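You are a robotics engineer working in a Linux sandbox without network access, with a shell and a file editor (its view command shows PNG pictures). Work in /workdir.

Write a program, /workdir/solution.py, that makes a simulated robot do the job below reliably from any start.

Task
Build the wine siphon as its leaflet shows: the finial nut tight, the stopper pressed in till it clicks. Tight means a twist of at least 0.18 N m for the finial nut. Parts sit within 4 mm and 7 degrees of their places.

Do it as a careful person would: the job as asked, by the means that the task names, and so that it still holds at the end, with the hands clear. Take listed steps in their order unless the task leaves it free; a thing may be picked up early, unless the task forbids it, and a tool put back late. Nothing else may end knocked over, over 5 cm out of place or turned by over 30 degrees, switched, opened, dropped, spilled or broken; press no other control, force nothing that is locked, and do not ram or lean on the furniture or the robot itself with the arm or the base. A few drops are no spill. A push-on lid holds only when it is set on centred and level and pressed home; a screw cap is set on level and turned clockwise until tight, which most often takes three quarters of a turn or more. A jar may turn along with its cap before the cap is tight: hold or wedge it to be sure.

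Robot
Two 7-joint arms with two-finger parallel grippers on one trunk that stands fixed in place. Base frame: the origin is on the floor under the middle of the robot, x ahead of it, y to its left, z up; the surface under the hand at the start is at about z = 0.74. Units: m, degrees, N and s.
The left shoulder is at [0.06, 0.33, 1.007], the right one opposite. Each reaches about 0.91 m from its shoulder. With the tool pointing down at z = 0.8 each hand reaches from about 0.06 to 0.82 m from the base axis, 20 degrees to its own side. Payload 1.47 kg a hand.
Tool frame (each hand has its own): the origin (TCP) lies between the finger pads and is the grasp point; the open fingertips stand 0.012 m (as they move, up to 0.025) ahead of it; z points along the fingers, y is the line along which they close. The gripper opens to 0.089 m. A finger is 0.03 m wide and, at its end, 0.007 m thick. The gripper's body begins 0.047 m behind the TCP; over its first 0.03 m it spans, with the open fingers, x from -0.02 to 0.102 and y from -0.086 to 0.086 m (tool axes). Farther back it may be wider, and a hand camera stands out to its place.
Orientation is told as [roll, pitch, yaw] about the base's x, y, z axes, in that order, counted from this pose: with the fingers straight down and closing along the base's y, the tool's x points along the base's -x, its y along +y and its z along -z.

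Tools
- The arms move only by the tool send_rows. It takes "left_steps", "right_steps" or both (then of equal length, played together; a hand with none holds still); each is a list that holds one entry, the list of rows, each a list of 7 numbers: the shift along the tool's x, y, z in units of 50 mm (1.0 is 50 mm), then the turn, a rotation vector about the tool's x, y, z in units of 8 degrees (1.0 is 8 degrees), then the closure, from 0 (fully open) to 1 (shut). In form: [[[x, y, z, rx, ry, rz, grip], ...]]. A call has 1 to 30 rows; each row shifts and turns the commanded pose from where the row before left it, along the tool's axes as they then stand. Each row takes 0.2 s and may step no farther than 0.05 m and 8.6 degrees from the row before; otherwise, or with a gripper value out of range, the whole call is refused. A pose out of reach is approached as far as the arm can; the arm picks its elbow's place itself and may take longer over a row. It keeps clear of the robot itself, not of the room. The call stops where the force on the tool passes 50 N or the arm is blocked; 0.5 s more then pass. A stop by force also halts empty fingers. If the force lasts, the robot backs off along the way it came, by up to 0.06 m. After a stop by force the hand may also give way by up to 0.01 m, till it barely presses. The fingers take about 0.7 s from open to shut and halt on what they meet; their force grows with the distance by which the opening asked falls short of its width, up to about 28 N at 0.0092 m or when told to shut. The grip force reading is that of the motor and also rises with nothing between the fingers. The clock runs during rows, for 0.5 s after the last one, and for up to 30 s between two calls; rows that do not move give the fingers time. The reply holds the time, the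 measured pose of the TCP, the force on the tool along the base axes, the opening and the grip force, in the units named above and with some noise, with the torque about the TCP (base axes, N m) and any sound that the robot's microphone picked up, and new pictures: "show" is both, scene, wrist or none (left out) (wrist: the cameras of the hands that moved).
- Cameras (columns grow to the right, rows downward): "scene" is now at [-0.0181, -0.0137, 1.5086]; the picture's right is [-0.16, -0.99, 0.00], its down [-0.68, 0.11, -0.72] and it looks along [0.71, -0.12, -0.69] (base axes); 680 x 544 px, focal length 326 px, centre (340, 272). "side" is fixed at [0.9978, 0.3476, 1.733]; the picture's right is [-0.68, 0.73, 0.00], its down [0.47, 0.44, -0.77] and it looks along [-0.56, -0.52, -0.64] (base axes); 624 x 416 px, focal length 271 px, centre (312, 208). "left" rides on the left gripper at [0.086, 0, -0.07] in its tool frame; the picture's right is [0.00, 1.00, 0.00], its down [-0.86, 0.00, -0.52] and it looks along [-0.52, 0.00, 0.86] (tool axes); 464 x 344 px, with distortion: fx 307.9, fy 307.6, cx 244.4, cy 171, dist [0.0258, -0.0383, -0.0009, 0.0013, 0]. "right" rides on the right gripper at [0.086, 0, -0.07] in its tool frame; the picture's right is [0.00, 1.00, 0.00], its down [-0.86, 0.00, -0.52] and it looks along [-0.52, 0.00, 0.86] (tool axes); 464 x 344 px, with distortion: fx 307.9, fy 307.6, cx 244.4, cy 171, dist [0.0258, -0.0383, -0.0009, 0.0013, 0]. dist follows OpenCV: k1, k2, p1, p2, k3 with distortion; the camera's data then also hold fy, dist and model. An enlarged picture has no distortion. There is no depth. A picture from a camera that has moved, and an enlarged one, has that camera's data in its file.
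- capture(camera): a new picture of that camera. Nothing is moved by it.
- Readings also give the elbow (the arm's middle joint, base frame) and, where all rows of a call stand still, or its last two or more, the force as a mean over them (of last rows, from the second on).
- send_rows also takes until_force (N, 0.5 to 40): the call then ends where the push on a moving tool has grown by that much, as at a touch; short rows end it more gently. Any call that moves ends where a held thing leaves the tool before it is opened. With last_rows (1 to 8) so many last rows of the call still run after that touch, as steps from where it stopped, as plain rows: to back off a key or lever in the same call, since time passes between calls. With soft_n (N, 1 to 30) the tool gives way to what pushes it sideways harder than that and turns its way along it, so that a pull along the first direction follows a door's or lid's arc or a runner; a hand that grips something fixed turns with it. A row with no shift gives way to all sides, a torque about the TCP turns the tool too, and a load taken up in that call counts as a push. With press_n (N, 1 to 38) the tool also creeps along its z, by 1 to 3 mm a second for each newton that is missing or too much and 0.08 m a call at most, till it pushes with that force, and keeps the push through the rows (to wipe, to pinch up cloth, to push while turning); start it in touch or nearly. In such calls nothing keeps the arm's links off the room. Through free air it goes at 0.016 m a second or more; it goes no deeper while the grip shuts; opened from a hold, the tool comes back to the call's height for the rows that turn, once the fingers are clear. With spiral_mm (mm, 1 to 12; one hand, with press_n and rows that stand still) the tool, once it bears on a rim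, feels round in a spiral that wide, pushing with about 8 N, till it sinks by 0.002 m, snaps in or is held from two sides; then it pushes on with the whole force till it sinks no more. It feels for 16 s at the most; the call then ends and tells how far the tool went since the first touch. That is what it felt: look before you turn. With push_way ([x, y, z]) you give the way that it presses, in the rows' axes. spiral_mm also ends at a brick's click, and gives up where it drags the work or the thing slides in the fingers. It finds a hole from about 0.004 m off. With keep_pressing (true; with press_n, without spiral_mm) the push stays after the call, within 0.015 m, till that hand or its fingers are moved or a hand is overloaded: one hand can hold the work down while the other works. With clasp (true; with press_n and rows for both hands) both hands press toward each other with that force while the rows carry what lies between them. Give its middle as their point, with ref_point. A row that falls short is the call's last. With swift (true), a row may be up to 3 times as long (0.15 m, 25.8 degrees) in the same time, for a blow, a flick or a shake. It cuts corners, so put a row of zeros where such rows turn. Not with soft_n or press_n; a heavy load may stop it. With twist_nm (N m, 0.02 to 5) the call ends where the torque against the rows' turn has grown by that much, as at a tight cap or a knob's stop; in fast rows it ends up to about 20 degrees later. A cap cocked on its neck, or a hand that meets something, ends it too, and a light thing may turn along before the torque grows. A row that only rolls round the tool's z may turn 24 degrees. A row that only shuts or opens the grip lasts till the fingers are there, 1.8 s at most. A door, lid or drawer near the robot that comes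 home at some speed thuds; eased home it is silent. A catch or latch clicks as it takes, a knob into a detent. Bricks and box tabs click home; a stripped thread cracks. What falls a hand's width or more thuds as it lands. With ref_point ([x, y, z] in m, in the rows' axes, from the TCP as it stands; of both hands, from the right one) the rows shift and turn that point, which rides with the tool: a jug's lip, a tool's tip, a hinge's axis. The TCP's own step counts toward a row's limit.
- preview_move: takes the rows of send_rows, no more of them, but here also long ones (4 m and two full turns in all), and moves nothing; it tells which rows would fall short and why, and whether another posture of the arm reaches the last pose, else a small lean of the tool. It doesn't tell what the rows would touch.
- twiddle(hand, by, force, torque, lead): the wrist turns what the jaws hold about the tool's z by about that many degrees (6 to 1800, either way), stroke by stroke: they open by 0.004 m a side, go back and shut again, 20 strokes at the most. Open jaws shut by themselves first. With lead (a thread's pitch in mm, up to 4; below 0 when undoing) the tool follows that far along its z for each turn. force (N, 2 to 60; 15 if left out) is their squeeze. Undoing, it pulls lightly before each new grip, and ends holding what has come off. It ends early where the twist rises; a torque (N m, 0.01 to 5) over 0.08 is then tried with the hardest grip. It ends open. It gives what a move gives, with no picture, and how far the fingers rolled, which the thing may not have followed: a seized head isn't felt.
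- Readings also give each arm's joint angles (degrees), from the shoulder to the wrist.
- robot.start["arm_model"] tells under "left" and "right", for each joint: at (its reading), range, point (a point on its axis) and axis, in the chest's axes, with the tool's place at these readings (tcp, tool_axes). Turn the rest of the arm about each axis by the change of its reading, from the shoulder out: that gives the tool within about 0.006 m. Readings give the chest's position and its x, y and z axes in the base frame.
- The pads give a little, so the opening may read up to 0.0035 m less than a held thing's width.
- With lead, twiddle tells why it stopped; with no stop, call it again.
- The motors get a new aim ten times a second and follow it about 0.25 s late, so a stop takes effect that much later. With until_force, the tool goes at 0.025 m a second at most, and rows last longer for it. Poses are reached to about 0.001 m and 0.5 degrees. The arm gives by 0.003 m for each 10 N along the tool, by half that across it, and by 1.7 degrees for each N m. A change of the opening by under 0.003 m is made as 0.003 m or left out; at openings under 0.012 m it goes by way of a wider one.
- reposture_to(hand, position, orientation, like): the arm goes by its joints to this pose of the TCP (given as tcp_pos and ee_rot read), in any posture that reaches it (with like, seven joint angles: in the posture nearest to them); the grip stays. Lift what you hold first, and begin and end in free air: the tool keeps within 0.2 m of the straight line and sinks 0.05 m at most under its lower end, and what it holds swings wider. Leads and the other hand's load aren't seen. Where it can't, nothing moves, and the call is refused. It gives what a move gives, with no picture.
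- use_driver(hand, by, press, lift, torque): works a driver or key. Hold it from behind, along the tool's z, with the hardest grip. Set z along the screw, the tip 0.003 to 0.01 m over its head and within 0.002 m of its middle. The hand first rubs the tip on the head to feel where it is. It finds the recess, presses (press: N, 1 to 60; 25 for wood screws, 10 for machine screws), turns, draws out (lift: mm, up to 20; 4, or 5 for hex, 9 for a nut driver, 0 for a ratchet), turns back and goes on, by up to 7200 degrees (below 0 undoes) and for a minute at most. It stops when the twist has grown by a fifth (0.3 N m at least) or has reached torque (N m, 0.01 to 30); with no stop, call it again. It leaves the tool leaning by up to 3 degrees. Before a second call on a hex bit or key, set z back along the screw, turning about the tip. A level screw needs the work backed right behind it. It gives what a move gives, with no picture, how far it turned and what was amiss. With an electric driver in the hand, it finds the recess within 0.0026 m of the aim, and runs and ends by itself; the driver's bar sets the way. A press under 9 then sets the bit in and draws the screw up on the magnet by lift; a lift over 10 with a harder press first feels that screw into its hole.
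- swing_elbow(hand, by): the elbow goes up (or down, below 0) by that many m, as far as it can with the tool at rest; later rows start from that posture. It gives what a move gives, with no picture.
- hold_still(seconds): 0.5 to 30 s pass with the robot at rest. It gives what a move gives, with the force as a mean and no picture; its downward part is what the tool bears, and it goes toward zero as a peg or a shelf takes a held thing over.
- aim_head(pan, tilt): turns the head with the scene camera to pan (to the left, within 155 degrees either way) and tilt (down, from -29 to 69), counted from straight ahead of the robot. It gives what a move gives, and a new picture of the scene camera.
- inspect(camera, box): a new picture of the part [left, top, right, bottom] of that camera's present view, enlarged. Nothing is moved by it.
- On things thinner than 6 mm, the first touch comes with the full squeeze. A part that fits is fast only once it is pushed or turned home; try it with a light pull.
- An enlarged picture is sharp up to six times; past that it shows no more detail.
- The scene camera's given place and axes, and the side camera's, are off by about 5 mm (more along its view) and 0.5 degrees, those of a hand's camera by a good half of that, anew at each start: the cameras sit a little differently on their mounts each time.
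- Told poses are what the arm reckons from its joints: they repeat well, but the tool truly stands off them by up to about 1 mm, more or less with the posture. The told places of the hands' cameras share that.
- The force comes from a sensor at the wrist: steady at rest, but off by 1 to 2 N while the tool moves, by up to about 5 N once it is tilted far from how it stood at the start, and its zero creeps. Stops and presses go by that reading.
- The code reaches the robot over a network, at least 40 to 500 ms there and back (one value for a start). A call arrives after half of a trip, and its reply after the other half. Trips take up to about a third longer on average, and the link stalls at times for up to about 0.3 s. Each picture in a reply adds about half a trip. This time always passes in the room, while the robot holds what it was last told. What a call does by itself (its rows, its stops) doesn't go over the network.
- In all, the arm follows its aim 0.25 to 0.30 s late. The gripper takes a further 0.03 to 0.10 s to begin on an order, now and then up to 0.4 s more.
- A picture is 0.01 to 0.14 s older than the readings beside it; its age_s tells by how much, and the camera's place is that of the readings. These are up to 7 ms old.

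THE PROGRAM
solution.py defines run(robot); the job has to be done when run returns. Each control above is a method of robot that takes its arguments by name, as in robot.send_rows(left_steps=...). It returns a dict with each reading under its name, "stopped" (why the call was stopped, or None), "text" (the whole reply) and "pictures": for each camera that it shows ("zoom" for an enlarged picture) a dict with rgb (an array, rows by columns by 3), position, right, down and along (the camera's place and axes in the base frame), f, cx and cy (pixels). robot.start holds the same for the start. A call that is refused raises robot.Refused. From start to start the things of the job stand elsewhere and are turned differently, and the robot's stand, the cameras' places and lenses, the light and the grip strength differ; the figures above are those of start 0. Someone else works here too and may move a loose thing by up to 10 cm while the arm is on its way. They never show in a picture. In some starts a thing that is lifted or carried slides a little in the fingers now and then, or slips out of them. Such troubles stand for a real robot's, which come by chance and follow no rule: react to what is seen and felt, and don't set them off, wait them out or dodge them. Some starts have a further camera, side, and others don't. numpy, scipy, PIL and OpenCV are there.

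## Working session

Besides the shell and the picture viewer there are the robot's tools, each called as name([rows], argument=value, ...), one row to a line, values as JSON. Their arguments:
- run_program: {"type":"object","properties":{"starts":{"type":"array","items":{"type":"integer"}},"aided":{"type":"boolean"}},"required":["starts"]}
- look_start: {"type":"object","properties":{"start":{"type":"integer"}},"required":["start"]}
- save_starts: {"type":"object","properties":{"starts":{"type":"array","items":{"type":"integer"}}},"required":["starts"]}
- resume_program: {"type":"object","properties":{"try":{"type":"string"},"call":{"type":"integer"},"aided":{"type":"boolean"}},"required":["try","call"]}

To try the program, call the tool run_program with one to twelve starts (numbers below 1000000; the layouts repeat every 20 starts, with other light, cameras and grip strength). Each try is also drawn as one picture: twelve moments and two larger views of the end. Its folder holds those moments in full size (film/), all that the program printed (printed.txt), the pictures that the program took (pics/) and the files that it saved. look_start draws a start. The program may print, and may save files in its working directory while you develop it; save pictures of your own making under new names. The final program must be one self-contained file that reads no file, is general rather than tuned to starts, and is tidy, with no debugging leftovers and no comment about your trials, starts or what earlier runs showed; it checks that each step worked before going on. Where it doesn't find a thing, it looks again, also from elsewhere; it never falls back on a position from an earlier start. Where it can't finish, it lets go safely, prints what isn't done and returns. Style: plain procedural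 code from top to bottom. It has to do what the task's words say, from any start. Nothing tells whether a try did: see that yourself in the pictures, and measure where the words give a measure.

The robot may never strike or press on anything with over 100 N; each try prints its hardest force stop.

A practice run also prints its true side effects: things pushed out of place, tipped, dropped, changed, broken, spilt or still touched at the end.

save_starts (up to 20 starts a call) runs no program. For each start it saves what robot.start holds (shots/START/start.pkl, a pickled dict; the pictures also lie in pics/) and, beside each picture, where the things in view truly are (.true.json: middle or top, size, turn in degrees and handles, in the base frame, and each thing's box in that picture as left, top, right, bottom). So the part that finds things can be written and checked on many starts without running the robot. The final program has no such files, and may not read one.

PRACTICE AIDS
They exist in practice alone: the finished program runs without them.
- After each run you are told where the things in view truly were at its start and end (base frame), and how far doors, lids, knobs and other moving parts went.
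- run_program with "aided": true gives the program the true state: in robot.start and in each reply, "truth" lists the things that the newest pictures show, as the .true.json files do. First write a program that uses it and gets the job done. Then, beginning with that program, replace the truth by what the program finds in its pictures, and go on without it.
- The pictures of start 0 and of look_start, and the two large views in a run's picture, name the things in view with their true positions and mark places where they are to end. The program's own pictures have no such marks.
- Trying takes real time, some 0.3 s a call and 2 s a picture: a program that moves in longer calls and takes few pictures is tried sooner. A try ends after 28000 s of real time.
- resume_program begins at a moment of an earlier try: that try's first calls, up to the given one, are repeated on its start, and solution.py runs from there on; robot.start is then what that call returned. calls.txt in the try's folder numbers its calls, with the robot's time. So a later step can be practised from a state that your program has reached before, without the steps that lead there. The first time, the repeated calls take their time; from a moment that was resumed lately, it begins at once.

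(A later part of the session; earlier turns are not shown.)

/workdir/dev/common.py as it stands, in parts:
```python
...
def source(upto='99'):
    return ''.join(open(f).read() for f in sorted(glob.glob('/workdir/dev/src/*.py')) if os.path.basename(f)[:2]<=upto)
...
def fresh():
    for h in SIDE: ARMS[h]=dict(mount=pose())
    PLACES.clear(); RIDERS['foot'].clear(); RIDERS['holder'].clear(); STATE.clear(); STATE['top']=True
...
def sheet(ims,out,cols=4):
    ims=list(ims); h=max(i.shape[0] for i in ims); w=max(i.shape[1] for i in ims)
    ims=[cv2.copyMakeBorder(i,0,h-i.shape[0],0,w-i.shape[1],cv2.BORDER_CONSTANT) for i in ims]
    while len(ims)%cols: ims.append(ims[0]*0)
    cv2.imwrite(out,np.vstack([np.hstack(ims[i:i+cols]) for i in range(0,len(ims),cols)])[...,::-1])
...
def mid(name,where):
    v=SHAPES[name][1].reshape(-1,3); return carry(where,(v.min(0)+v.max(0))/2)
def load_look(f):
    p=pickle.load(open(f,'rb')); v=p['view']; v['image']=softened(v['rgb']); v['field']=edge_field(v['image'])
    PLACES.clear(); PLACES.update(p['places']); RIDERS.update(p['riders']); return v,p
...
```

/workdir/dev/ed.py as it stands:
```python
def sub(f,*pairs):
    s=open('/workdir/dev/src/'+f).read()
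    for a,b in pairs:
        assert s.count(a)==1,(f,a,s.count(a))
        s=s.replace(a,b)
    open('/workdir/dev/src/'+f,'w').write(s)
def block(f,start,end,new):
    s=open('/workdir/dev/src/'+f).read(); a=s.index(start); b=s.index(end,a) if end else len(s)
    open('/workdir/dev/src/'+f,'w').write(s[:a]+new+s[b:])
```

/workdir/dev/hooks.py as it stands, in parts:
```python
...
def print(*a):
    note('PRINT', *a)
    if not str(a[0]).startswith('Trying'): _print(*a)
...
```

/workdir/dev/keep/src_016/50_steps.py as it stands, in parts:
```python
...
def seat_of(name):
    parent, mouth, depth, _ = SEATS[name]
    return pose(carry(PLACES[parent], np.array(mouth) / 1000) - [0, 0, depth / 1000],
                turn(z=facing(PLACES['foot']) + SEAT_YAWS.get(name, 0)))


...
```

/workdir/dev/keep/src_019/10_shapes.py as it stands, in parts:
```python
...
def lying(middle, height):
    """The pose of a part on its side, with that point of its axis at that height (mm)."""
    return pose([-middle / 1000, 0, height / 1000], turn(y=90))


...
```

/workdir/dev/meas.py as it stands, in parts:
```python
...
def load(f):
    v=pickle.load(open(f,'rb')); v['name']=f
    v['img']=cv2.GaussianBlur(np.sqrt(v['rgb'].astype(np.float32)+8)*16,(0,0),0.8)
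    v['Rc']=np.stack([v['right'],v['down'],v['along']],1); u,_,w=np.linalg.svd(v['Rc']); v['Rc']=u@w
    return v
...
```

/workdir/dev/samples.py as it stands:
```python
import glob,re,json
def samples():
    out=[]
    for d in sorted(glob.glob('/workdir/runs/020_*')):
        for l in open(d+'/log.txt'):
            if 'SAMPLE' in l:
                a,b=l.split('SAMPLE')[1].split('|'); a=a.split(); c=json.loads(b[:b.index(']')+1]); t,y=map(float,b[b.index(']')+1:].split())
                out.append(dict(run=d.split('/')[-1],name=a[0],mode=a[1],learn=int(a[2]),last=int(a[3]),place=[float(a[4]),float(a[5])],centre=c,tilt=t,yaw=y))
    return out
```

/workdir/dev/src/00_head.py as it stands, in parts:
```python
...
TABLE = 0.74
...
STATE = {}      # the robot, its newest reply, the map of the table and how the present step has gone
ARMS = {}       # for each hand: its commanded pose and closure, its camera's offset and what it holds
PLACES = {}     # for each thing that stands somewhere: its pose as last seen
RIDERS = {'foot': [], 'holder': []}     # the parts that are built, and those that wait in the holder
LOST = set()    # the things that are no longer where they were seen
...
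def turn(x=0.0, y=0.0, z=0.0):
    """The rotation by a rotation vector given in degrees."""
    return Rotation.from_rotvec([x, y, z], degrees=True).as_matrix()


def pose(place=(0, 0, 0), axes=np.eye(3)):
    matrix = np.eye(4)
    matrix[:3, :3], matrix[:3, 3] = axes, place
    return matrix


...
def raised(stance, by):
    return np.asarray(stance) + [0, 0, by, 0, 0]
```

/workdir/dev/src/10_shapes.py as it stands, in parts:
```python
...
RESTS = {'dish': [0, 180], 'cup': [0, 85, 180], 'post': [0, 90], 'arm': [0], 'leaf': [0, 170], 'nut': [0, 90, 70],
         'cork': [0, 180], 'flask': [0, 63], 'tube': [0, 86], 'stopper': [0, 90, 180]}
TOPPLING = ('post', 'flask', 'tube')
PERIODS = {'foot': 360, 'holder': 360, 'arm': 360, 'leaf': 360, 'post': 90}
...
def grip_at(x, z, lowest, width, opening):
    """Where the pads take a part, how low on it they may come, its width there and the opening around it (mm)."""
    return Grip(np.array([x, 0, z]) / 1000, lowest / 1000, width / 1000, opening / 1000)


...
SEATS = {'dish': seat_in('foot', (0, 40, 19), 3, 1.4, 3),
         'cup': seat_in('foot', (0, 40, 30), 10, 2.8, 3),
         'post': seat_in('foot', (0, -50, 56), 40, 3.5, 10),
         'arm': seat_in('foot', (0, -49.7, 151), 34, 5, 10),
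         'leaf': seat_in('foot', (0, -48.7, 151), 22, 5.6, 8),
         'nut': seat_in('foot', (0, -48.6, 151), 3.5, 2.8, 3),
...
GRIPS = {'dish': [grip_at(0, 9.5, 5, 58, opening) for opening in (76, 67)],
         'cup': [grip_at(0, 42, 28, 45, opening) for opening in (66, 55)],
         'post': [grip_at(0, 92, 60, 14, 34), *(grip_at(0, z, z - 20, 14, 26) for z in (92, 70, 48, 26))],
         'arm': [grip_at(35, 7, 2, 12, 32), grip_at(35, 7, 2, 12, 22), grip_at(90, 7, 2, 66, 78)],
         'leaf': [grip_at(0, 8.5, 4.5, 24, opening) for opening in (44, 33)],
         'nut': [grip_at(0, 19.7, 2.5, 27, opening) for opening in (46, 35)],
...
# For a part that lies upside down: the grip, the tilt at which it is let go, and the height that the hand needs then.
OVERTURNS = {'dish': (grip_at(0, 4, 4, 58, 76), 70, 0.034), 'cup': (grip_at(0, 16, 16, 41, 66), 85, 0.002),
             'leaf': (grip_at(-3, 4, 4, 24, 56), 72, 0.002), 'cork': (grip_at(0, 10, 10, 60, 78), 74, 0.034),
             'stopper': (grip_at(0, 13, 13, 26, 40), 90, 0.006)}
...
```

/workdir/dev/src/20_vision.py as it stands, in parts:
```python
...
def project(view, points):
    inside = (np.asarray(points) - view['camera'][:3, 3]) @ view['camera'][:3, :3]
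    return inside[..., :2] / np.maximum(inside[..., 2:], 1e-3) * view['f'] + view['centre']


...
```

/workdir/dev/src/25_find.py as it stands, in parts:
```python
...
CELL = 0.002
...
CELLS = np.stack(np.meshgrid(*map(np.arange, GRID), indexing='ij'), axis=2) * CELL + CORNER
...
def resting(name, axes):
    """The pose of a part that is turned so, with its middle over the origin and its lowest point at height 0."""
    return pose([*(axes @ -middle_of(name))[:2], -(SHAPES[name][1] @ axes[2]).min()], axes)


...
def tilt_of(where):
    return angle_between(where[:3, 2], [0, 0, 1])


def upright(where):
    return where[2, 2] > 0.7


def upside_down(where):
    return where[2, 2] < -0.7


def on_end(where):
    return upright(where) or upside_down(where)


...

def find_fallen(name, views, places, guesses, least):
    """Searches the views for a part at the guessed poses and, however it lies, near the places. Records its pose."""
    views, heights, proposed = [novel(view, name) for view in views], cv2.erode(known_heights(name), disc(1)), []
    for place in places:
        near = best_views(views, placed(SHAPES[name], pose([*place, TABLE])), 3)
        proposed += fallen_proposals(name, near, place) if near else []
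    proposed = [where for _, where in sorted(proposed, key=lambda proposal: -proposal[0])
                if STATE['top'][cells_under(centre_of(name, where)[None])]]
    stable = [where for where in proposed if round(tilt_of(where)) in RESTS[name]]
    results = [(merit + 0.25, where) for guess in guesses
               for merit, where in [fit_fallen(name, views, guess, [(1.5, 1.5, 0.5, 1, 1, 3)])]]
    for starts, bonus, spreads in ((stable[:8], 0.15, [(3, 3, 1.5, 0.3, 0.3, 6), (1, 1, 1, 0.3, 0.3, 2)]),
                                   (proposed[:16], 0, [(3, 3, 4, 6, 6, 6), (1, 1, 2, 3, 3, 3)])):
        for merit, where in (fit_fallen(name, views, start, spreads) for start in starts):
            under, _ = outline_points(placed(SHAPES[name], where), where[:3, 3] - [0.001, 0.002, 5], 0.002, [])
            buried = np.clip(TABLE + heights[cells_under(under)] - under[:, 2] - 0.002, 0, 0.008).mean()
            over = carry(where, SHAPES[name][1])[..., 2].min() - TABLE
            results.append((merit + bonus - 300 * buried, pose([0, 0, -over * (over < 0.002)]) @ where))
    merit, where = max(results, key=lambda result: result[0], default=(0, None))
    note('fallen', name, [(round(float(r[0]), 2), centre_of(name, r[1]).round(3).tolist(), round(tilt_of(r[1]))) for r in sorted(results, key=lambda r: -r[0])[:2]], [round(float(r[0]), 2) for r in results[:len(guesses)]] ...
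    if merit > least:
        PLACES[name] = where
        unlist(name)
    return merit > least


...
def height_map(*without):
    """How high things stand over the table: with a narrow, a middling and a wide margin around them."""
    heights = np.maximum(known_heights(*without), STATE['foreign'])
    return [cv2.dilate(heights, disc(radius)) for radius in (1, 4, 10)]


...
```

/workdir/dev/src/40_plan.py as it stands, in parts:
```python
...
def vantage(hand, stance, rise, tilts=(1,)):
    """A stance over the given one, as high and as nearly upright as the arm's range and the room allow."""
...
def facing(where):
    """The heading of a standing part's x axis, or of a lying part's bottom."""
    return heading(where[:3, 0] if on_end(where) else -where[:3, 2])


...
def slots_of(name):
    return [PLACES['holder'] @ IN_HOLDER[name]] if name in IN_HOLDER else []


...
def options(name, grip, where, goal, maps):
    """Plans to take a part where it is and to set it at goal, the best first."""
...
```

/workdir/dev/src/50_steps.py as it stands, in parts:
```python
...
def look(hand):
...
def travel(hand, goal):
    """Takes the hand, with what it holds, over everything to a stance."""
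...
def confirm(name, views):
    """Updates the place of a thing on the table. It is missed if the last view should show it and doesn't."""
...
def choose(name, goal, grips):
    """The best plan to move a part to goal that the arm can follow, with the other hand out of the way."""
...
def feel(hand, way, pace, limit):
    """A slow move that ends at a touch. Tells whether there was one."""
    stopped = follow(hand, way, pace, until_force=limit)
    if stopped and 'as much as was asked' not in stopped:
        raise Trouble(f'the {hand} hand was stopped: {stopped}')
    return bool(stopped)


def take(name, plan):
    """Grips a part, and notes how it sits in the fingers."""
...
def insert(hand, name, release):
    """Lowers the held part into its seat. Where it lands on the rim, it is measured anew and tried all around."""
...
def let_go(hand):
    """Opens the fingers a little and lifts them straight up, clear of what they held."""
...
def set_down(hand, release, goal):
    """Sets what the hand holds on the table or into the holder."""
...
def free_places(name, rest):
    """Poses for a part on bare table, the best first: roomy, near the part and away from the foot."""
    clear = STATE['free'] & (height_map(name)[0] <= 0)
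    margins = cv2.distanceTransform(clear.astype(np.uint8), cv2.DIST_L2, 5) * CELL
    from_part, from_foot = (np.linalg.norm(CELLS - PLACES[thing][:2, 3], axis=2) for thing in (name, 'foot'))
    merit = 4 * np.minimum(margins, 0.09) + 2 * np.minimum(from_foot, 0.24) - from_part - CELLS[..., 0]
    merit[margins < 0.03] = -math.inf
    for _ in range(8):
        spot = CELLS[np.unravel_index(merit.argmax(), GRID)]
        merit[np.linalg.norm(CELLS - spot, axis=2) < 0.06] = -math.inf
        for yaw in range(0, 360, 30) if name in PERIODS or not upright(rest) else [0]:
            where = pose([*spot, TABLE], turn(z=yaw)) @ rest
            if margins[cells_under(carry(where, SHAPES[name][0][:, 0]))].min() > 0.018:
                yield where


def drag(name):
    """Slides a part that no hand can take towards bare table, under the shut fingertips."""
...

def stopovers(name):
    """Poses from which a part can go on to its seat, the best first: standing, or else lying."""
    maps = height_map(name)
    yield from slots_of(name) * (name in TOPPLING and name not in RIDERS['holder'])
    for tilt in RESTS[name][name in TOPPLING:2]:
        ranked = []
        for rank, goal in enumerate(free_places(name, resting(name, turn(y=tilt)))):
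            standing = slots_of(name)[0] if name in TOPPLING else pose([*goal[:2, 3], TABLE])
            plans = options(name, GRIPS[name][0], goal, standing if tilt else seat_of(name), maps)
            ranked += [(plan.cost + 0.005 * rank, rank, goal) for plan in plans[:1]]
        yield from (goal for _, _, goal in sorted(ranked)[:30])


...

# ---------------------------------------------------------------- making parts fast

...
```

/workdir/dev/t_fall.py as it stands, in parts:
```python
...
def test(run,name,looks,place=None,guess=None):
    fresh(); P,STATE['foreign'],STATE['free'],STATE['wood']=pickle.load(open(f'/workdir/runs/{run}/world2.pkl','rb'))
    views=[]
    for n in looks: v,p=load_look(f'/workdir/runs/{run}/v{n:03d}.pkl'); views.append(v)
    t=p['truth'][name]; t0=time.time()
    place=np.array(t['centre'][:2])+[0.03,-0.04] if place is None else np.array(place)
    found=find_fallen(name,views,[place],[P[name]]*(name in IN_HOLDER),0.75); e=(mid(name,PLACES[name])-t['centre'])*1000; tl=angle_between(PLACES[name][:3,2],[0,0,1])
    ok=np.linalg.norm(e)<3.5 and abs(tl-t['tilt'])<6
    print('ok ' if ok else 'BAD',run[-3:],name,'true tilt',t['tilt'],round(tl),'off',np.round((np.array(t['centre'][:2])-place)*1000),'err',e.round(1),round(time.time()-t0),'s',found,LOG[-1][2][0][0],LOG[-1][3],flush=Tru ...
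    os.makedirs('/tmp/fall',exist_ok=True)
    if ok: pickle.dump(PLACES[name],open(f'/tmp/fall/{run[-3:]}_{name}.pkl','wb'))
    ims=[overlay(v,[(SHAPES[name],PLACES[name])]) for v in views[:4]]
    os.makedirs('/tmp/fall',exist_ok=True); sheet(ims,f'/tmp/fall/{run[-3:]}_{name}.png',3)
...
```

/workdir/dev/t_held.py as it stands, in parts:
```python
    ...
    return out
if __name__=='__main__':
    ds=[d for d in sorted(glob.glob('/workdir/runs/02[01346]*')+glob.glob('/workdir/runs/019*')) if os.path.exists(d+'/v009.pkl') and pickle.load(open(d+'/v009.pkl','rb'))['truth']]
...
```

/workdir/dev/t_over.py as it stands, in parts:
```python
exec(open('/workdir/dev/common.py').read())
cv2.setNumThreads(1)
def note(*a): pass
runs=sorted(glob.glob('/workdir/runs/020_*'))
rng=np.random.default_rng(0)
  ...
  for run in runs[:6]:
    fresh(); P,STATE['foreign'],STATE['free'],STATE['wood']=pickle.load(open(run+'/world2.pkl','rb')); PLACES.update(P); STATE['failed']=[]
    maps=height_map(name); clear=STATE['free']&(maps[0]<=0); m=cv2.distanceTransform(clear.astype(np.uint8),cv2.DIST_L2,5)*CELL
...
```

```bash
cd /workdir/dev; python3 - <<'E'
from ed import *
sub('50_steps.py',
("if name in PERIODS or not upright(rest) else [0]:","if name in PERIODS or not on_end(rest) else [0]:"))
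block('50_steps.py','def stopovers(name):','# ---------------------------------------------------------------- making parts fast','''def overturned(name):
    return name in OVERTURNS and upside_down(PLACES[name])


def tipped(name):
    """The pose over the table from which a part that lay upside down does not fall back."""
    _, tilt, height = OVERTURNS[name]
    return pose([0, 0, height]) @ resting(name, turn(y=tilt))


def turn_over(name, grips):
    """Tips a part that lies upside down past its edge and lets it sink onto the table. Tells whether a hand could."""
    for goal in free_places(name, tipped(name)):
        plan = choose(name, goal, grips)
        if plan:
            take(name, plan)
            travel(plan.hand, raised(plan.release, 0.015))
            feel(plan.hand, plan.release, 0.002, 3)
            LOST.add(name)
            let_go(plan.hand)
            return True
    return False


def next_pose(name, where):
    """Where a part goes from a stopover."""
    if upright(where):
        return seat_of(name)
    if upside_down(where):
        return pose([*where[:2, 3], TABLE], turn(z=facing(where) + 180)) @ tipped(name)
    return slots_of(name)[0] if name in TOPPLING else pose([*where[:2, 3], TABLE])


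def stopovers(name, grip):
    """Poses from which the grip can take a part further, the best first: standing, or else lying."""
    maps = height_map(name)
    yield from slots_of(name) * (name in TOPPLING and name not in RIDERS['holder'])
    for tilt in RESTS[name][-1:] if overturned(name) else RESTS[name][name in TOPPLING:2]:
        ranked = []
        for rank, goal in enumerate(free_places(name, resting(name, turn(y=tilt)))):
            plans = options(name, grip, goal, next_pose(name, goal), maps)
            ranked += [(plan.cost + 0.005 * rank, rank, goal) for plan in plans[:1]]
        yield from (goal for _, _, goal in sorted(ranked)[:30])


def relay(name):
    """Moves a part that cannot go straight to its seat."""
    maps, grips = height_map(name), OVERTURNS[name][:1] if overturned(name) else GRIPS[name]
    fitting = [grip for grip in grips if options(name, grip, PLACES[name], PLACES[name], maps)]
    if fitting and overturned(name) and turn_over(name, fitting):
        return
    for goal in stopovers(name, grips[0]) if fitting else ():
        plan = choose(name, goal, fitting)
        if plan:
            take(name, plan)
            set_down(plan.hand, plan.release, goal)
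            travel(plan.hand, vantage(plan.hand, ARMS[plan.hand]['stance'], 0.02, (0, 0.5, 1)))
            confirm('holder' if name in RIDERS['holder'] else name, [look(plan.hand)])
            return
    drag(name)


''')
E
python3 lint.py
cat > t_over2.py <<'E'
exec(open('/workdir/dev/common.py').read())
cv2.setNumThreads(1)
def note(*a): pass
runs=sorted(glob.glob('/workdir/runs/020_*'))
rng=np.random.default_rng(1)
def first(name,goals,grip,maps):
    for i,g in enumerate(goals):
        p=options(name,grip,PLACES[name],g,maps)
        if p: return i,p[0],g
for name in sys.argv[1:] or OVERTURNS:
  grip,tilt,lift=OVERTURNS[name]; out=[]
  for run in runs[:4]:
    fresh(); P,STATE['foreign'],STATE['free'],STATE['wood']=pickle.load(open(run+'/world2.pkl','rb')); PLACES.update(P); STATE['failed']=[]
    RIDERS['foot'][:]=list(SEATS)[:list(SEATS).index(name)]
    for n in RIDERS['foot']: PLACES[n]=seat_of(n)
    maps=height_map(name); clear=STATE['free']&(maps[0]<=0); m=cv2.distanceTransform(clear.astype(np.uint8),cv2.DIST_L2,5)*CELL
    near=np.linalg.norm(CELLS-(P['foot'][:2,3]+P['holder' if name=='stopper' else name][:2,3])/2,axis=2)<0.15
    cells=CELLS[(m>(0.016 if name=='stopper' else 0.034))&near]
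    for k in range(3):
        PLACES[name]=pose([*cells[rng.integers(len(cells))],TABLE],turn(z=rng.uniform(0,360)))@resting(name,turn(y=RESTS[name][-1]))
        t0=time.time(); s=f'{name} {run[-3:]} {PLACES[name][:2,3]} '
        if not options(name,grip,PLACES[name],PLACES[name],maps): print(s,'DRAG',flush=True); continue
        r=first(name,free_places(name,tipped(name)),grip,maps)
        if not r:
            r=first(name,stopovers(name,grip),grip,maps)
            if not r: print(s,'NO STOPOVER',flush=True); continue
            s+=f'via {r[0]} {r[1].hand} {r[1].grasp} {r[1].release} '; PLACES[name]=r[2]; r=first(name,free_places(name,tipped(name)),grip,maps)
        print(s,*((r[0],round(r[1].cost,2),r[1].hand,r[1].grasp,r[1].release) if r else ['NONE']),round(time.time()-t0,1),'s',flush=True)
E
export OMP_NUM_THREADS=1 OPENBLAS_NUM_THREADS=1; (timeout 400 python3 t_over2.py leaf dish cork > /tmp/o1.txt 2>&1 & timeout 400 python3 t_over2.py cup stopper > /tmp/o2.txt 2>&1; wait); cat /tmp/o1.txt /tmp/o2.txt
```

```text
unused top ['run']
leaf 100 [ 0.56 -0.3 ] via 0 right [   0.57   -0.3     0.77 -197.83    0.  ] [   0.52   -0.33    0.77 -240.      0.  ]  2 5.4 right [  0.52  -0.34   0.77 -60.   -48.  ] [   0.49   -0.35    0.81 -300.     48.  ] 3.2 s
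leaf 100 [ 0.57 -0.34] via 0 right [   0.57   -0.33    0.77 -128.1     0.  ] [   0.52   -0.36    0.77 -240.      0.  ]  2 3.07 right [  0.52  -0.37   0.77 -60.   -48.  ] [   0.49   -0.39    0.81 -300.     48.  ] 2.8 s
leaf 100 [ 0.62 -0.27] via 0 right [  0.62  -0.27   0.77 -67.74   0.  ] [   0.52   -0.32    0.77 -240.      0.  ]  2 5.54 right [  0.52  -0.33   0.77 -60.   -48.  ] [   0.49   -0.34    0.81 -300.     48.  ] 2.8 s
leaf 101 [ 0.55 -0.14] via 0 right [  0.55  -0.14   0.77 -27.6    0.  ] [   0.43   -0.21    0.77 -210.      0.  ]  0 2.51 right [  0.44  -0.21   0.77 -30.   -48.  ] [ 0.37 -0.2   0.81  0.   48.  ] 3.1 s
leaf 101 [0.37 0.01]  0 2.71 left [  0.36   0.02   0.77 147.31 -48.  ] [ 0.37 -0.19  0.81  0.   48.  ] 0.3 s
leaf 101 [ 0.5  -0.19]  0 2.73 right [   0.48   -0.19    0.77 -162.15  -48.  ] [ 0.37 -0.19  0.81 -0.   48.  ] 0.2 s
leaf 102 [ 0.36 -0.01]  0 1.88 right [  0.36  -0.02   0.77 -88.74 -48.  ] [ 0.36  0.09  0.81  0.   48.  ] 0.3 s
leaf 102 [ 0.33 -0.18] via 0 right [   0.33   -0.18    0.77 -166.27    0.  ] [  0.42  -0.32   0.77 -60.     0.  ]  2 5.47 right [  0.42  -0.33   0.77 -60.   -48.  ] [   0.39   -0.34    0.81 -300.     48.  ] 2.3 s
leaf 102 [ 0.44 -0.11] via 0 right [   0.44   -0.11    0.77 -166.17  -33.  ] [   0.41   -0.32    0.77 -150.    -33.  ]  2 5.47 right [  0.42  -0.33   0.77 -60.   -48.  ] [   0.39   -0.34    0.81 -300.     48.  ] 2.7 s
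leaf 103 [ 0.47 -0.31]  2 3.25 right [   0.47   -0.29    0.77 -250.85  -48.  ] [   0.39   -0.41    0.81 -300.     48.  ] 0.2 s
leaf 103 [ 0.44 -0.45]  2 3.52 right [   0.45   -0.44    0.77 -311.74  -48.  ] [   0.39   -0.44    0.81 -300.     48.  ] 0.2 s
leaf 103 [ 0.48 -0.3 ]  2 2.75 right [   0.47   -0.29    0.77 -214.88  -48.  ] [   0.39   -0.41    0.81 -300.     48.  ] 0.2 s
dish 100 [ 0.55 -0.22]  3 3.64 right [  0.55  -0.23   0.77 -85.57 -56.  ] [   0.47   -0.28    0.81 -270.     56.  ] 1.2 s
dish 100 [0.46 0.  ]  0 3.17 right [  0.47  -0.01   0.77 -74.87 -56.  ] [ 0.48  0.19  0.81  0.   56.  ] 1.2 s
dish 100 [ 0.45 -0.06]  0 3.28 right [   0.45   -0.07    0.77 -110.33  -56.  ] [ 0.48  0.19  0.81  0.   56.  ] 1.4 s
dish 101 [0.38 0.08]  0 2.79 right [  0.38   0.07   0.77 -81.93 -56.  ] [ 0.38  0.16  0.81 -0.   56.  ] 1.5 s
dish 101 [0.42 0.15]  0 2.91 right [  0.42   0.14   0.77 -99.08 -56.  ] [ 0.38  0.16  0.81 -0.   56.  ] 1.2 s
dish 101 [ 0.48 -0.14]  3 3.11 right [   0.47   -0.15    0.77 -120.16  -56.  ] [   0.4    -0.32    0.81 -270.     56.  ] 1.5 s
dish 102 [0.53 0.05]  0 3.15 right [  0.53   0.04   0.77 -92.17 -56.  ] [ 0.37  0.13  0.81  0.   56.  ] 0.9 s
dish 102 [0.39 0.05]  0 2.76 left [  0.38   0.06   0.77 109.17 -56.  ] [ 0.37  0.09  0.81  0.   56.  ] 1.2 s
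dish 102 [0.4  0.15]  0 2.85 right [   0.4     0.14    0.77 -108.29  -56.  ] [ 0.37  0.15  0.81  0.   56.  ] 1.1 s
dish 103 [ 0.41 -0.07]  0 2.68 left [  0.41  -0.06   0.77  89.46 -56.  ] [ 0.37  0.06  0.81  0.   56.  ] 1.3 s
dish 103 [0.4  0.05]  0 2.68 right [  0.4    0.04   0.77 -94.32 -56.  ] [ 0.37  0.06  0.81 -0.   56.  ] 1.2 s
dish 103 [ 0.44 -0.07]  0 2.83 left [  0.43  -0.06   0.77 135.23 -56.  ] [ 0.37  0.06  0.81  0.   56.  ] 1.1 s
cork 100 [ 0.6  -0.38]  2 3.63 right [  0.6   -0.38   0.77 -94.71 -52.  ] [   0.49   -0.39    0.81 -300.     52.  ] 1.1 s
cork 100 [ 0.52 -0.27]  3 2.95 right [  0.52  -0.27   0.77 -89.64 -52.  ] [   0.5    -0.31    0.81 -270.     52.  ] 1.2 s
cork 100 [ 0.59 -0.33]  2 6.06 right [  0.59  -0.34   0.77 -84.12 -52.  ] [   0.49   -0.35    0.81 -300.     52.  ] 1.1 s
cork 101 [ 0.37 -0.17]  0 2.94 right [  0.38  -0.18   0.77 -23.05 -52.  ] [ 0.38 -0.19  0.81  0.   52.  ] 1.3 s
cork 101 [ 0.41 -0.12]  0 3.02 right [  0.42  -0.13   0.77 -56.36 -52.  ] [ 0.38 -0.19  0.81  0.   52.  ] 1.2 s
cork 101 [ 0.51 -0.3 ]  3 2.94 right [  0.51  -0.3    0.77 -87.64 -52.  ] [   0.4    -0.32    0.81 -270.     52.  ] 1.2 s
cork 102 [ 0.48 -0.37]  2 3.56 right [   0.48   -0.38    0.77 -101.08  -52.  ] [   0.39   -0.39    0.81 -300.     52.  ] 1.2 s
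cork 102 [ 0.46 -0.32]  2 6.23 right [  0.46  -0.32   0.77 -88.91 -52.  ] [   0.39   -0.33    0.81 -300.     52.  ] 1.2 s
cork 102 [ 0.37 -0.23]  3 2.97 right [  0.37  -0.24   0.77 -79.93 -52.  ] [   0.4    -0.31    0.81 -270.     52.  ] 1.3 s
cork 103 [ 0.39 -0.42]  2 3.14 right [   0.38   -0.43    0.77 -114.02  -52.  ] [   0.4    -0.44    0.81 -300.     52.  ] 1.1 s
cork 103 [ 0.53 -0.34]  2 3.86 right [  0.53  -0.35   0.77 -96.02 -52.  ] [   0.39   -0.36    0.81 -300.     52.  ] 1.1 s
cork 103 [ 0.54 -0.32]  2 3.87 right [  0.54  -0.33   0.77 -86.15 -52.  ] [   0.39   -0.36    0.81 -300.     52.  ] 0.9 s
cup 100 [0.5  0.02]  NO STOPOVER
cup 100 [0.5  0.02]  NO STOPOVER
cup 100 [0.53 0.08]  NO STOPOVER
cup 101 [0.47 0.17]  NO STOPOVER
cup 101 [0.38 0.09]  NO STOPOVER
cup 101 [0.45 0.13]  NO STOPOVER
cup 102 [0.36 0.01]  NO STOPOVER
cup 102 [0.35 0.04]  NO STOPOVER
cup 102 [0.44 0.05]  NO STOPOVER
cup 103 [ 0.38 -0.19]  NO STOPOVER
cup 103 [ 0.36 -0.21]  NO STOPOVER
cup 103 [ 0.4 -0.1]  NO STOPOVER
stopper 100 [0.67 0.06] via 0 left [  0.67   0.07   0.77 154.43 -22.  ] [  0.49  -0.     0.77  60.   -22.  ]  0 2.12 right [  0.49  -0.02   0.77 -90.   -55.  ] [ 0.49  0.11  0.77  0.   33.  ] 20.5 s
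stopper 100 [ 0.52 -0.03]  0 2.21 right [   0.51   -0.04    0.77 -119.87  -55.  ] [ 0.49  0.11  0.77  0.   33.  ] 1.2 s
stopper 100 [0.5  0.02]  0 2.14 right [  0.5    0.     0.77 -95.33 -55.  ] [ 0.49  0.11  0.77  0.   33.  ] 1.4 s
stopper 101 [0.43 0.2 ]  0 2.94 left [  0.43   0.22   0.77  83.07 -55.  ] [ 0.39  0.22  0.77 -0.   33.  ] 1.2 s
stopper 101 [0.47 0.13]  0 3.04 left [  0.47   0.15   0.77 110.92 -55.  ] [ 0.39  0.22  0.77 -0.   33.  ] 0.9 s
stopper 101 [0.5  0.14]  0 3.12 left [  0.49   0.15   0.77 134.84 -55.  ] [ 0.39  0.22  0.77 -0.   33.  ] 0.9 s
stopper 102 [0.59 0.04]  DRAG
stopper 102 [0.42 0.14]  0 2.18 right [   0.42    0.12    0.77 -100.83  -55.  ] [ 0.38  0.13  0.77  0.   33.  ] 1.3 s
stopper 102 [0.44 0.05]  0 2.23 right [   0.43    0.04    0.77 -123.29  -55.  ] [ 0.38  0.11  0.77  0.   33.  ] 1.3 s
stopper 103 [ 0.45 -0.05]  0 2.29 left [  0.44  -0.04   0.77 134.46 -55.  ] [ 0.38  0.06  0.77  0.   33.  ] 1.1 s
stopper 103 [0.44 0.11]  0 2.24 right [   0.44    0.09    0.77 -124.32  -55.  ] [ 0.38  0.09  0.77  0.   33.  ] 1.3 s
stopper 103 [0.55 0.02] via 0 left [ 0.55  0.02  0.77 15.23  0.  ] [ 0.35  0.03  0.77 15.    0.  ]  0 2.0 left [  0.36   0.04   0.77  45.   -55.  ] [ 0.38  0.06  0.77  0.   33.  ] 19.9 s
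```

```bash
cd /workdir/dev; python3 - <<'E'
from ed import *
sub('10_shapes.py',("(grip_at(0, 16, 16, 41, 66), 85, 0.002)","(grip_at(0, 16, 16, 41, 66), 90, 0.002)"))
block('50_steps.py','def overturned(name):','def relay(name):','''def easiest_places(name, grip, rest, move_for):
    """Free places for a part, ranked by how easily the grip makes the move that goes with each."""
    maps, ranked = height_map(name), []
    for rank, goal in enumerate(free_places(name, rest)):
        ranked += [(plan.cost + 0.005 * rank, rank, goal) for plan in options(name, grip, *move_for(goal), maps)[:1]]
    return [goal for _, _, goal in sorted(ranked)[:30]]


def overturned(name):
    return name in OVERTURNS and upside_down(PLACES[name])


def tipped(name):
    """The pose over the table from which a part that lay upside down does not fall back."""
    _, tilt, height = OVERTURNS[name]
    return pose([0, 0, height]) @ resting(name, turn(y=tilt))


def turn_over(name, grip):
    """Tips a part that lies upside down past its edge and lets it sink onto the table. Tells whether a hand could."""
    for goal in easiest_places(name, grip, tipped(name), lambda goal: (PLACES[name], goal)):
        plan = choose(name, goal, [grip])
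        if plan:
            take(name, plan)
            travel(plan.hand, raised(plan.release, 0.015))
            feel(plan.hand, plan.release, 0.002, 3)
            LOST.add(name)
            let_go(plan.hand)
            return True
    return False


def next_pose(name, where):
    """Where a part goes from a stopover."""
    if upright(where):
        return seat_of(name)
    if upside_down(where):
        return pose([*where[:2, 3], TABLE], turn(z=facing(where) + 180)) @ tipped(name)
    return slots_of(name)[0] if name in TOPPLING else pose([*where[:2, 3], TABLE])


def stopovers(name, grip):
    """Poses from which the grip can take a part further, the best first: standing, or else lying."""
    yield from slots_of(name) * (name in TOPPLING and name not in RIDERS['holder'])
    for tilt in RESTS[name][-1:] if overturned(name) else RESTS[name][name in TOPPLING:2]:
        yield from easiest_places(name, grip, resting(name, turn(y=tilt)), lambda goal: (goal, next_pose(name, goal)))


''')
sub('50_steps.py',("turn_over(name, fitting):","turn_over(name, grips[0]):"))
E
python3 lint.py
sed -i 's/first(name,free_places(name,tipped(name)),grip,maps)/first(name,easiest_places(name,grip,tipped(name),lambda g:(PLACES[name],g)),grip,maps)/g; s/runs\[:4\]/runs[:2]/' t_over2.py
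export OMP_NUM_THREADS=1 OPENBLAS_NUM_THREADS=1; (timeout 400 python3 t_over2.py leaf dish cork > /tmp/o1.txt 2>&1 & timeout 400 python3 t_over2.py cup > /tmp/o2.txt 2>&1; wait); cat /tmp/o1.txt /tmp/o2.txt
```

```text
unused top ['run']
leaf 100 [ 0.56 -0.3 ] via 0 right [   0.57   -0.3     0.77 -197.83    0.  ] [   0.52   -0.33    0.77 -240.      0.  ]  0 1.61 right [  0.52  -0.34   0.77 -60.   -48.  ] [  0.49  -0.3    0.81 -60.    48.  ] 4.5 s
leaf 100 [ 0.57 -0.34] via 0 right [   0.57   -0.33    0.77 -128.1     0.  ] [   0.52   -0.36    0.77 -240.      0.  ]  0 1.61 right [  0.52  -0.37   0.77 -60.   -48.  ] [  0.49  -0.33   0.81 -60.    48.  ] 4.4 s
leaf 100 [ 0.62 -0.27] via 0 right [  0.62  -0.27   0.77 -67.74   0.  ] [   0.52   -0.32    0.77 -240.      0.  ]  0 1.61 right [  0.52  -0.33   0.77 -60.   -48.  ] [  0.49  -0.28   0.81 -60.    48.  ] 3.9 s
leaf 101 [ 0.55 -0.14] via 0 right [  0.55  -0.14   0.77 -27.6    0.  ] [   0.43   -0.21    0.77 -210.      0.  ]  0 1.63 right [  0.44  -0.21   0.77 -30.   -48.  ] [  0.38  -0.19   0.81 -30.    48.  ] 4.0 s
leaf 101 [0.37 0.01]  0 2.01 left [  0.36   0.02   0.77 147.31 -48.  ] [ 0.39  0.19  0.81 60.   48.  ] 1.8 s
leaf 101 [ 0.5  -0.19]  0 2.02 right [   0.48   -0.19    0.77 -162.15  -48.  ] [  0.4   -0.16   0.81 -90.    48.  ] 1.2 s
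dish 100 [ 0.45 -0.06]  0 2.73 left [  0.45  -0.06   0.77 136.26 -56.  ] [ 0.49  0.17  0.81 60.   56.  ] 7.6 s
dish 100 [ 0.45 -0.15]  0 2.65 left [  0.45  -0.14   0.77  73.73 -56.  ] [ 0.46 -0.09  0.81  0.   56.  ] 8.2 s
dish 100 [ 0.53 -0.08]  0 2.77 left [  0.52  -0.08   0.77 148.83 -56.  ] [ 0.49  0.17  0.81 60.   56.  ] 8.4 s
dish 101 [ 0.38 -0.06]  0 2.63 left [  0.38  -0.05   0.77  79.15 -56.  ] [ 0.37 -0.05  0.81  0.   56.  ] 11.1 s
dish 101 [ 0.36 -0.1 ]  0 2.39 right [  0.37  -0.11   0.77 -26.74 -56.  ] [  0.34  -0.11   0.81 -30.    56.  ] 11.0 s
dish 101 [ 0.39 -0.01]  0 2.61 left [  0.39   0.     0.77  85.12 -56.  ] [ 0.37 -0.02  0.81 30.   56.  ] 10.6 s
cork 100 [ 0.69 -0.38]  0 2.5 right [   0.68   -0.39    0.77 -145.57  -52.  ] [   0.51   -0.37    0.81 -120.     52.  ] 8.4 s
cork 100 [ 0.55 -0.31]  0 2.24 right [  0.56  -0.32   0.77 -59.87 -52.  ] [  0.49  -0.29   0.81 -60.    52.  ] 10.2 s
cork 100 [ 0.52 -0.28]  0 2.27 right [  0.53  -0.29   0.77 -50.33 -52.  ] [  0.49  -0.27   0.81 -60.    52.  ] 9.2 s
cork 101 [ 0.43 -0.14]  0 2.34 right [  0.43  -0.14   0.77 -66.93 -52.  ] [  0.39  -0.17   0.81 -60.    52.  ] 9.8 s
cork 101 [ 0.55 -0.19]  0 2.33 right [  0.55  -0.19   0.77 -69.08 -52.  ] [  0.39  -0.17   0.81 -60.    52.  ] 10.6 s
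cork 101 [ 0.61 -0.26]  0 2.52 right [   0.6    -0.27    0.77 -135.16  -52.  ] [  0.4   -0.24   0.81 -90.    52.  ] 8.9 s
cup 100 [0.5  0.02]  0 2.03 left [  0.5    0.03   0.78  87.17 -55.  ] [ 0.5   0.1   0.77 60.   33.  ] 18.7 s
cup 100 [0.5  0.02]  0 2.01 left [  0.51   0.03   0.78  81.9  -55.  ] [ 0.5   0.1   0.77 60.   33.  ] 17.9 s
cup 100 [0.53 0.08]  0 2.1 left [  0.53   0.09   0.78 112.26 -55.  ] [ 0.5   0.1   0.77 60.   33.  ] 19.6 s
cup 101 [0.47 0.17]  0 2.16 left [  0.47   0.18   0.78 137.4  -55.  ] [ 0.4   0.2   0.77 60.   33.  ] 20.9 s
cup 101 [0.38 0.09]  0 2.02 left [  0.38   0.1    0.78  87.31 -55.  ] [ 0.4   0.2   0.77 60.   33.  ] 24.4 s
cup 101 [0.45 0.13]  0 2.07 left [  0.45   0.14   0.78 107.85 -55.  ] [ 0.4   0.2   0.77 60.   33.  ] 20.0 s
```

```bash
cd /workdir/dev; cat > t_flip.py <<'E'
# merit of the best upright against the best upside-down pose, on sample pictures of fallen parts
exec(open('/workdir/dev/common.py').read())
from samples import samples
cv2.setNumThreads(1)
def note(*a): pass
R=[]; _ff=fit_fallen
src=source(); a=src.index('def find_fallen'); b=src.index('# ------',a)
exec(src[a:b].replace("    merit, where = max(results","    R[:]=results\n    merit, where = max(results"))
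def report(tag,name,t=None):
    g=lambda f:round(max([m for m,w in R if f(w)],default=-1),2)
    m,w=max(R,key=lambda r:r[0]); e='' if t is None else ((mid(name,w)-t['centre'])*1000).round(1)
    print(tag,name,'true',t and t['tilt'],'found',round(tilt_of(w)),e,'up',g(upright),'down',g(upside_down),'side',g(lambda w:not on_end(w)),flush=True)
if __name__=='__main__' and sys.argv[1:]:
    part,of=int(sys.argv[1]),int(sys.argv[2]); S=[s for s in samples() if s['centre'][2]>0.7 and s['name'] in sys.argv[3:]]
    for s in S[part::of]:
        run,name=s['run'],s['name']; fresh(); P,STATE['foreign'],STATE['free'],STATE['wood']=pickle.load(open(f'/workdir/runs/{run}/world2.pkl','rb')); views=[]
        for n in range(s['last']-2,s['last']+1): v,p=load_look(f'/workdir/runs/{run}/v{n:03d}.pkl'); views.append(v)
        t0=time.time(); find_fallen(name,views,[np.array(s['place'])],[],0.75); report(f'{run[-3:]} {round(time.time()-t0)}s',name,p['truth'][name])
E
export OMP_NUM_THREADS=1 OPENBLAS_NUM_THREADS=1; (timeout 560 python3 t_flip.py 0 2 leaf dish cork cup stopper > /tmp/f0.txt 2>&1 & timeout 560 python3 t_flip.py 1 2 leaf dish cork cup stopper > /tmp/f1.txt 2>&1; wait); cat /tmp/f0.txt /tmp/f1.txt | sort -k3,3 -k1,1
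```

```text
                    ~~~~~~~~~~~^^^^^^^^^^^^^^^^^^^^^^^^^^^^^^^^^^^^^^^^^^^
                    ~~~~~~~~~~~^^^^^^^^^^^^^^^^^^^^^^^^^^^^^^^^^^^^^^^^^^^
  File "/workdir/dev/t_flip.py", line 18, in <module>
  File "/workdir/dev/t_flip.py", line 18, in <module>
  File "<string>", line 8, in find_fallen
  File "<string>", line 8, in find_fallen
TypeError: 'bool' object is not subscriptable
TypeError: 'bool' object is not subscriptable
Traceback (most recent call last):
Traceback (most recent call last):
```

```bash
cd /workdir/dev; sed -i "s/; views=\[\]/; views=[]; STATE['top']=np.ones(GRID,bool)/" t_flip.py
export OMP_NUM_THREADS=1 OPENBLAS_NUM_THREADS=1; (timeout 560 python3 t_flip.py 0 2 leaf dish cork cup stopper > /tmp/f0.txt 2>&1 & timeout 560 python3 t_flip.py 1 2 leaf dish cork cup stopper > /tmp/f1.txt 2>&1; wait); cat /tmp/f0.txt /tmp/f1.txt | sort -k3,3 -k1,1
```

```text
100 10s cork true 0 found 0 [ 1.3 -0.3  0.1] up 1.56 down 1.15 side -1
101 11s cork true 0 found 0 [0.6 0.9 0.1] up 1.77 down 1.11 side -1
102 14s cork true 0 found 0 [0.3 0.1 0. ] up 1.79 down 1.22 side -1
103 13s cork true 0 found 0 [ 1.2 -0.3  0.1] up 1.76 down 1.24 side -1
104 19s cork true 0 found 0 [ 0.7 -0.5  0. ] up 1.71 down 1.16 side -1
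105 16s cork true 0 found 0 [0.1 0.6 0.1] up 1.73 down 1.19 side -1
106 18s cork true 0 found 0 [ 1.3 -1.1  0.1] up 1.53 down 0.78 side 0.49
107 16s cork true 0 found 0 [0.6 0.2 0. ] up 1.73 down 1.28 side -1
108 12s cork true 0 found 0 [ 0.4 -0.   0. ] up 1.65 down 1.07 side -1
109 16s cork true 4 found 1 [-0.4  0.3 -1.9] up 1.38 down 1.04 side -1
110 15s cork true 0 found 0 [1.  0.2 0. ] up 1.75 down 1.13 side -1
112 11s cork true 0 found 0 [-0.5 -0.5  0.1] up 1.77 down 1.26 side -1
100 29s cup true 0 found 0 [ 0.2  0.1 -1.8] up 1.36 down 1.09 side 0.63
101 29s cup true 0 found 0 [-1.2  0.7 -0.1] up 1.39 down 0.72 side 0.83
102 35s cup true 85 found 85 [ 0.4 -1.7  0.2] up -1 down 0.82 side 1.84
103 17s cup true 0 found 0 [ 1.   0.1 -0. ] up 1.46 down 0.71 side 0.62
104 35s cup true 85 found 85 [2.4 0.1 0.2] up -1 down 0.91 side 1.76
105 16s cup true 85 found 85 [1.2 2.  0.1] up -1 down 0.88 side 1.67
106 31s cup true 85 found 85 [1.1 0.9 0. ] up -1 down 0.89 side 1.86
107 34s cup true 85 found 85 [-0.6 -1.9  0.1] up -1 down 0.61 side 1.89
109 26s cup true 85 found 85 [0.5 0.4 0.1] up -1 down 0.63 side 1.59
110 28s cup true 85 found 85 [-0.8  1.8  0.1] up -1 down 0.61 side 1.79
100 13s dish true 0 found 0 [-0.  -0.2  0. ] up 1.33 down 1.32 side -1
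101 14s dish true 0 found 180 [-1.3  0.5  0.1] up 1.11 down 1.36 side -1
102 14s dish true 0 found 180 [ 0.7 -0.4  0.2] up 1.29 down 1.55 side -1
104 30s dish true 0 found 180 [ 0.3 -0.2  0.1] up 1.17 down 1.31 side -1
105 23s dish true 3 found 180 [ 0.2  1.3 -1.8] up 1.13 down 1.27 side 0.87
106 14s dish true 5 found 180 [ 2.1 -0.7 -2.4] up 1.11 down 1.37 side 0.29
107 12s dish true 4 found 180 [-1.5  0.4 -4.3] up 1.0 down 1.17 side -1
108 24s dish true 20 found 160 [ 1.3  0.9 -0.4] up 0.53 down 1.32 side -1
109 24s dish true 0 found 180 [ 0.3 -0.1  0.1] up 1.18 down 1.33 side -1
110 27s dish true 0 found 180 [-0.3 -0.1  0.1] up 1.03 down 1.27 side -1
100 17s leaf true 0 found 0 [-0.6 -0.6  0.1] up 1.55 down 1.34 side -1
101 22s leaf true 0 found 0 [-0.8  1.5  0. ] up 1.29 down 1.26 side -1
102 21s leaf true 0 found 0 [ 0.6 -0.3 -0.2] up 1.43 down 1.25 side -1
103 21s leaf true 81 found 170 [149.3  -0.8 -21.4] up 0.33 down 0.47 side -1
104 16s leaf true 0 found 0 [ 0.4 -0.1  0.2] up 1.53 down 1.4 side -1
105 56s leaf true 0 found 0 [-0.5  0.1  2.1] up 1.41 down 1.3 side -1
106 19s leaf true 0 found 0 [ 0.4 -1.1  0.2] up 1.54 down 1.41 side -1
108 11s leaf true 0 found 0 [-0.2 -0.2  0.1] up 1.6 down 1.44 side -1
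109 17s leaf true 0 found 0 [-0.7 -0.4  0.2] up 1.5 down 1.28 side -1
110 19s leaf true 0 found 0 [0.6 0.4 0.1] up 1.21 down 1.16 side -1
112 27s leaf true 0 found 0 [ 1.3 -1.   0.1] up 1.55 down 1.41 side -1
102 19s stopper true 180 found 90 [ -47.4 -142.1    1. ] up 0.46 down 0.45 side 0.55
104 26s stopper true 92 found 156 [ 171.4 -330.5    2.9] up -1.09 down -0.27 side -0.32
107 25s stopper true 119 found 54 [ 6.2 -0.1 -3.1] up 1.24 down 0.97 side 1.27
109 26s stopper true 180 found 90 [ 6.2 -2.3  1.1] up -1 down 0.33 side 0.73
```

```bash
cd /workdir/dev; cat > /tmp/v.py <<'E'
exec(open('/workdir/dev/common.py').read())
import sys; sys.path.insert(0,'/workdir/dev')
from samples import samples
ims=[]
for s in samples():
    if s['name']=='stopper' and s['run'][-3:] in('102','109','107'):
        fresh()
        for n in range(s['last']-2,s['last']+1):
            v,p=load_look(f"/workdir/runs/{s['run']}/v{n:03d}.pkl"); c=project(v,np.array(s['centre'])); im=v['rgb'].copy(); cv2.circle(im,tuple(int(x) for x in c),28,(255,255,0),1); ims.append(cv2.resize(im,(464,344)))
        print(s)
sheet(ims,'/tmp/a.png',3)
E
python3 /tmp/v.py
```

```text
{'run': '020_start102', 'name': 'stopper', 'mode': 'carry', 'learn': 55, 'last': 58, 'place': [0.5238, 0.0393], 'centre': [0.586, 0.191, 0.752], 'tilt': 180.0, 'yaw': -105.0}
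{'run': '020_start107', 'name': 'stopper', 'mode': 'lift', 'learn': 52, 'last': 55, 'place': [0.4831, 0.2992], 'centre': [0.524, 0.308, 0.756], 'tilt': 119.0, 'yaw': 101.0}
{'run': '020_start109', 'name': 'stopper', 'mode': 'carry', 'learn': 45, 'last': 48, 'place': [0.6124, 0.0905], 'centre': [0.471, 0.174, 0.752], 'tilt': 180.0, 'yaw': 16.0}
```

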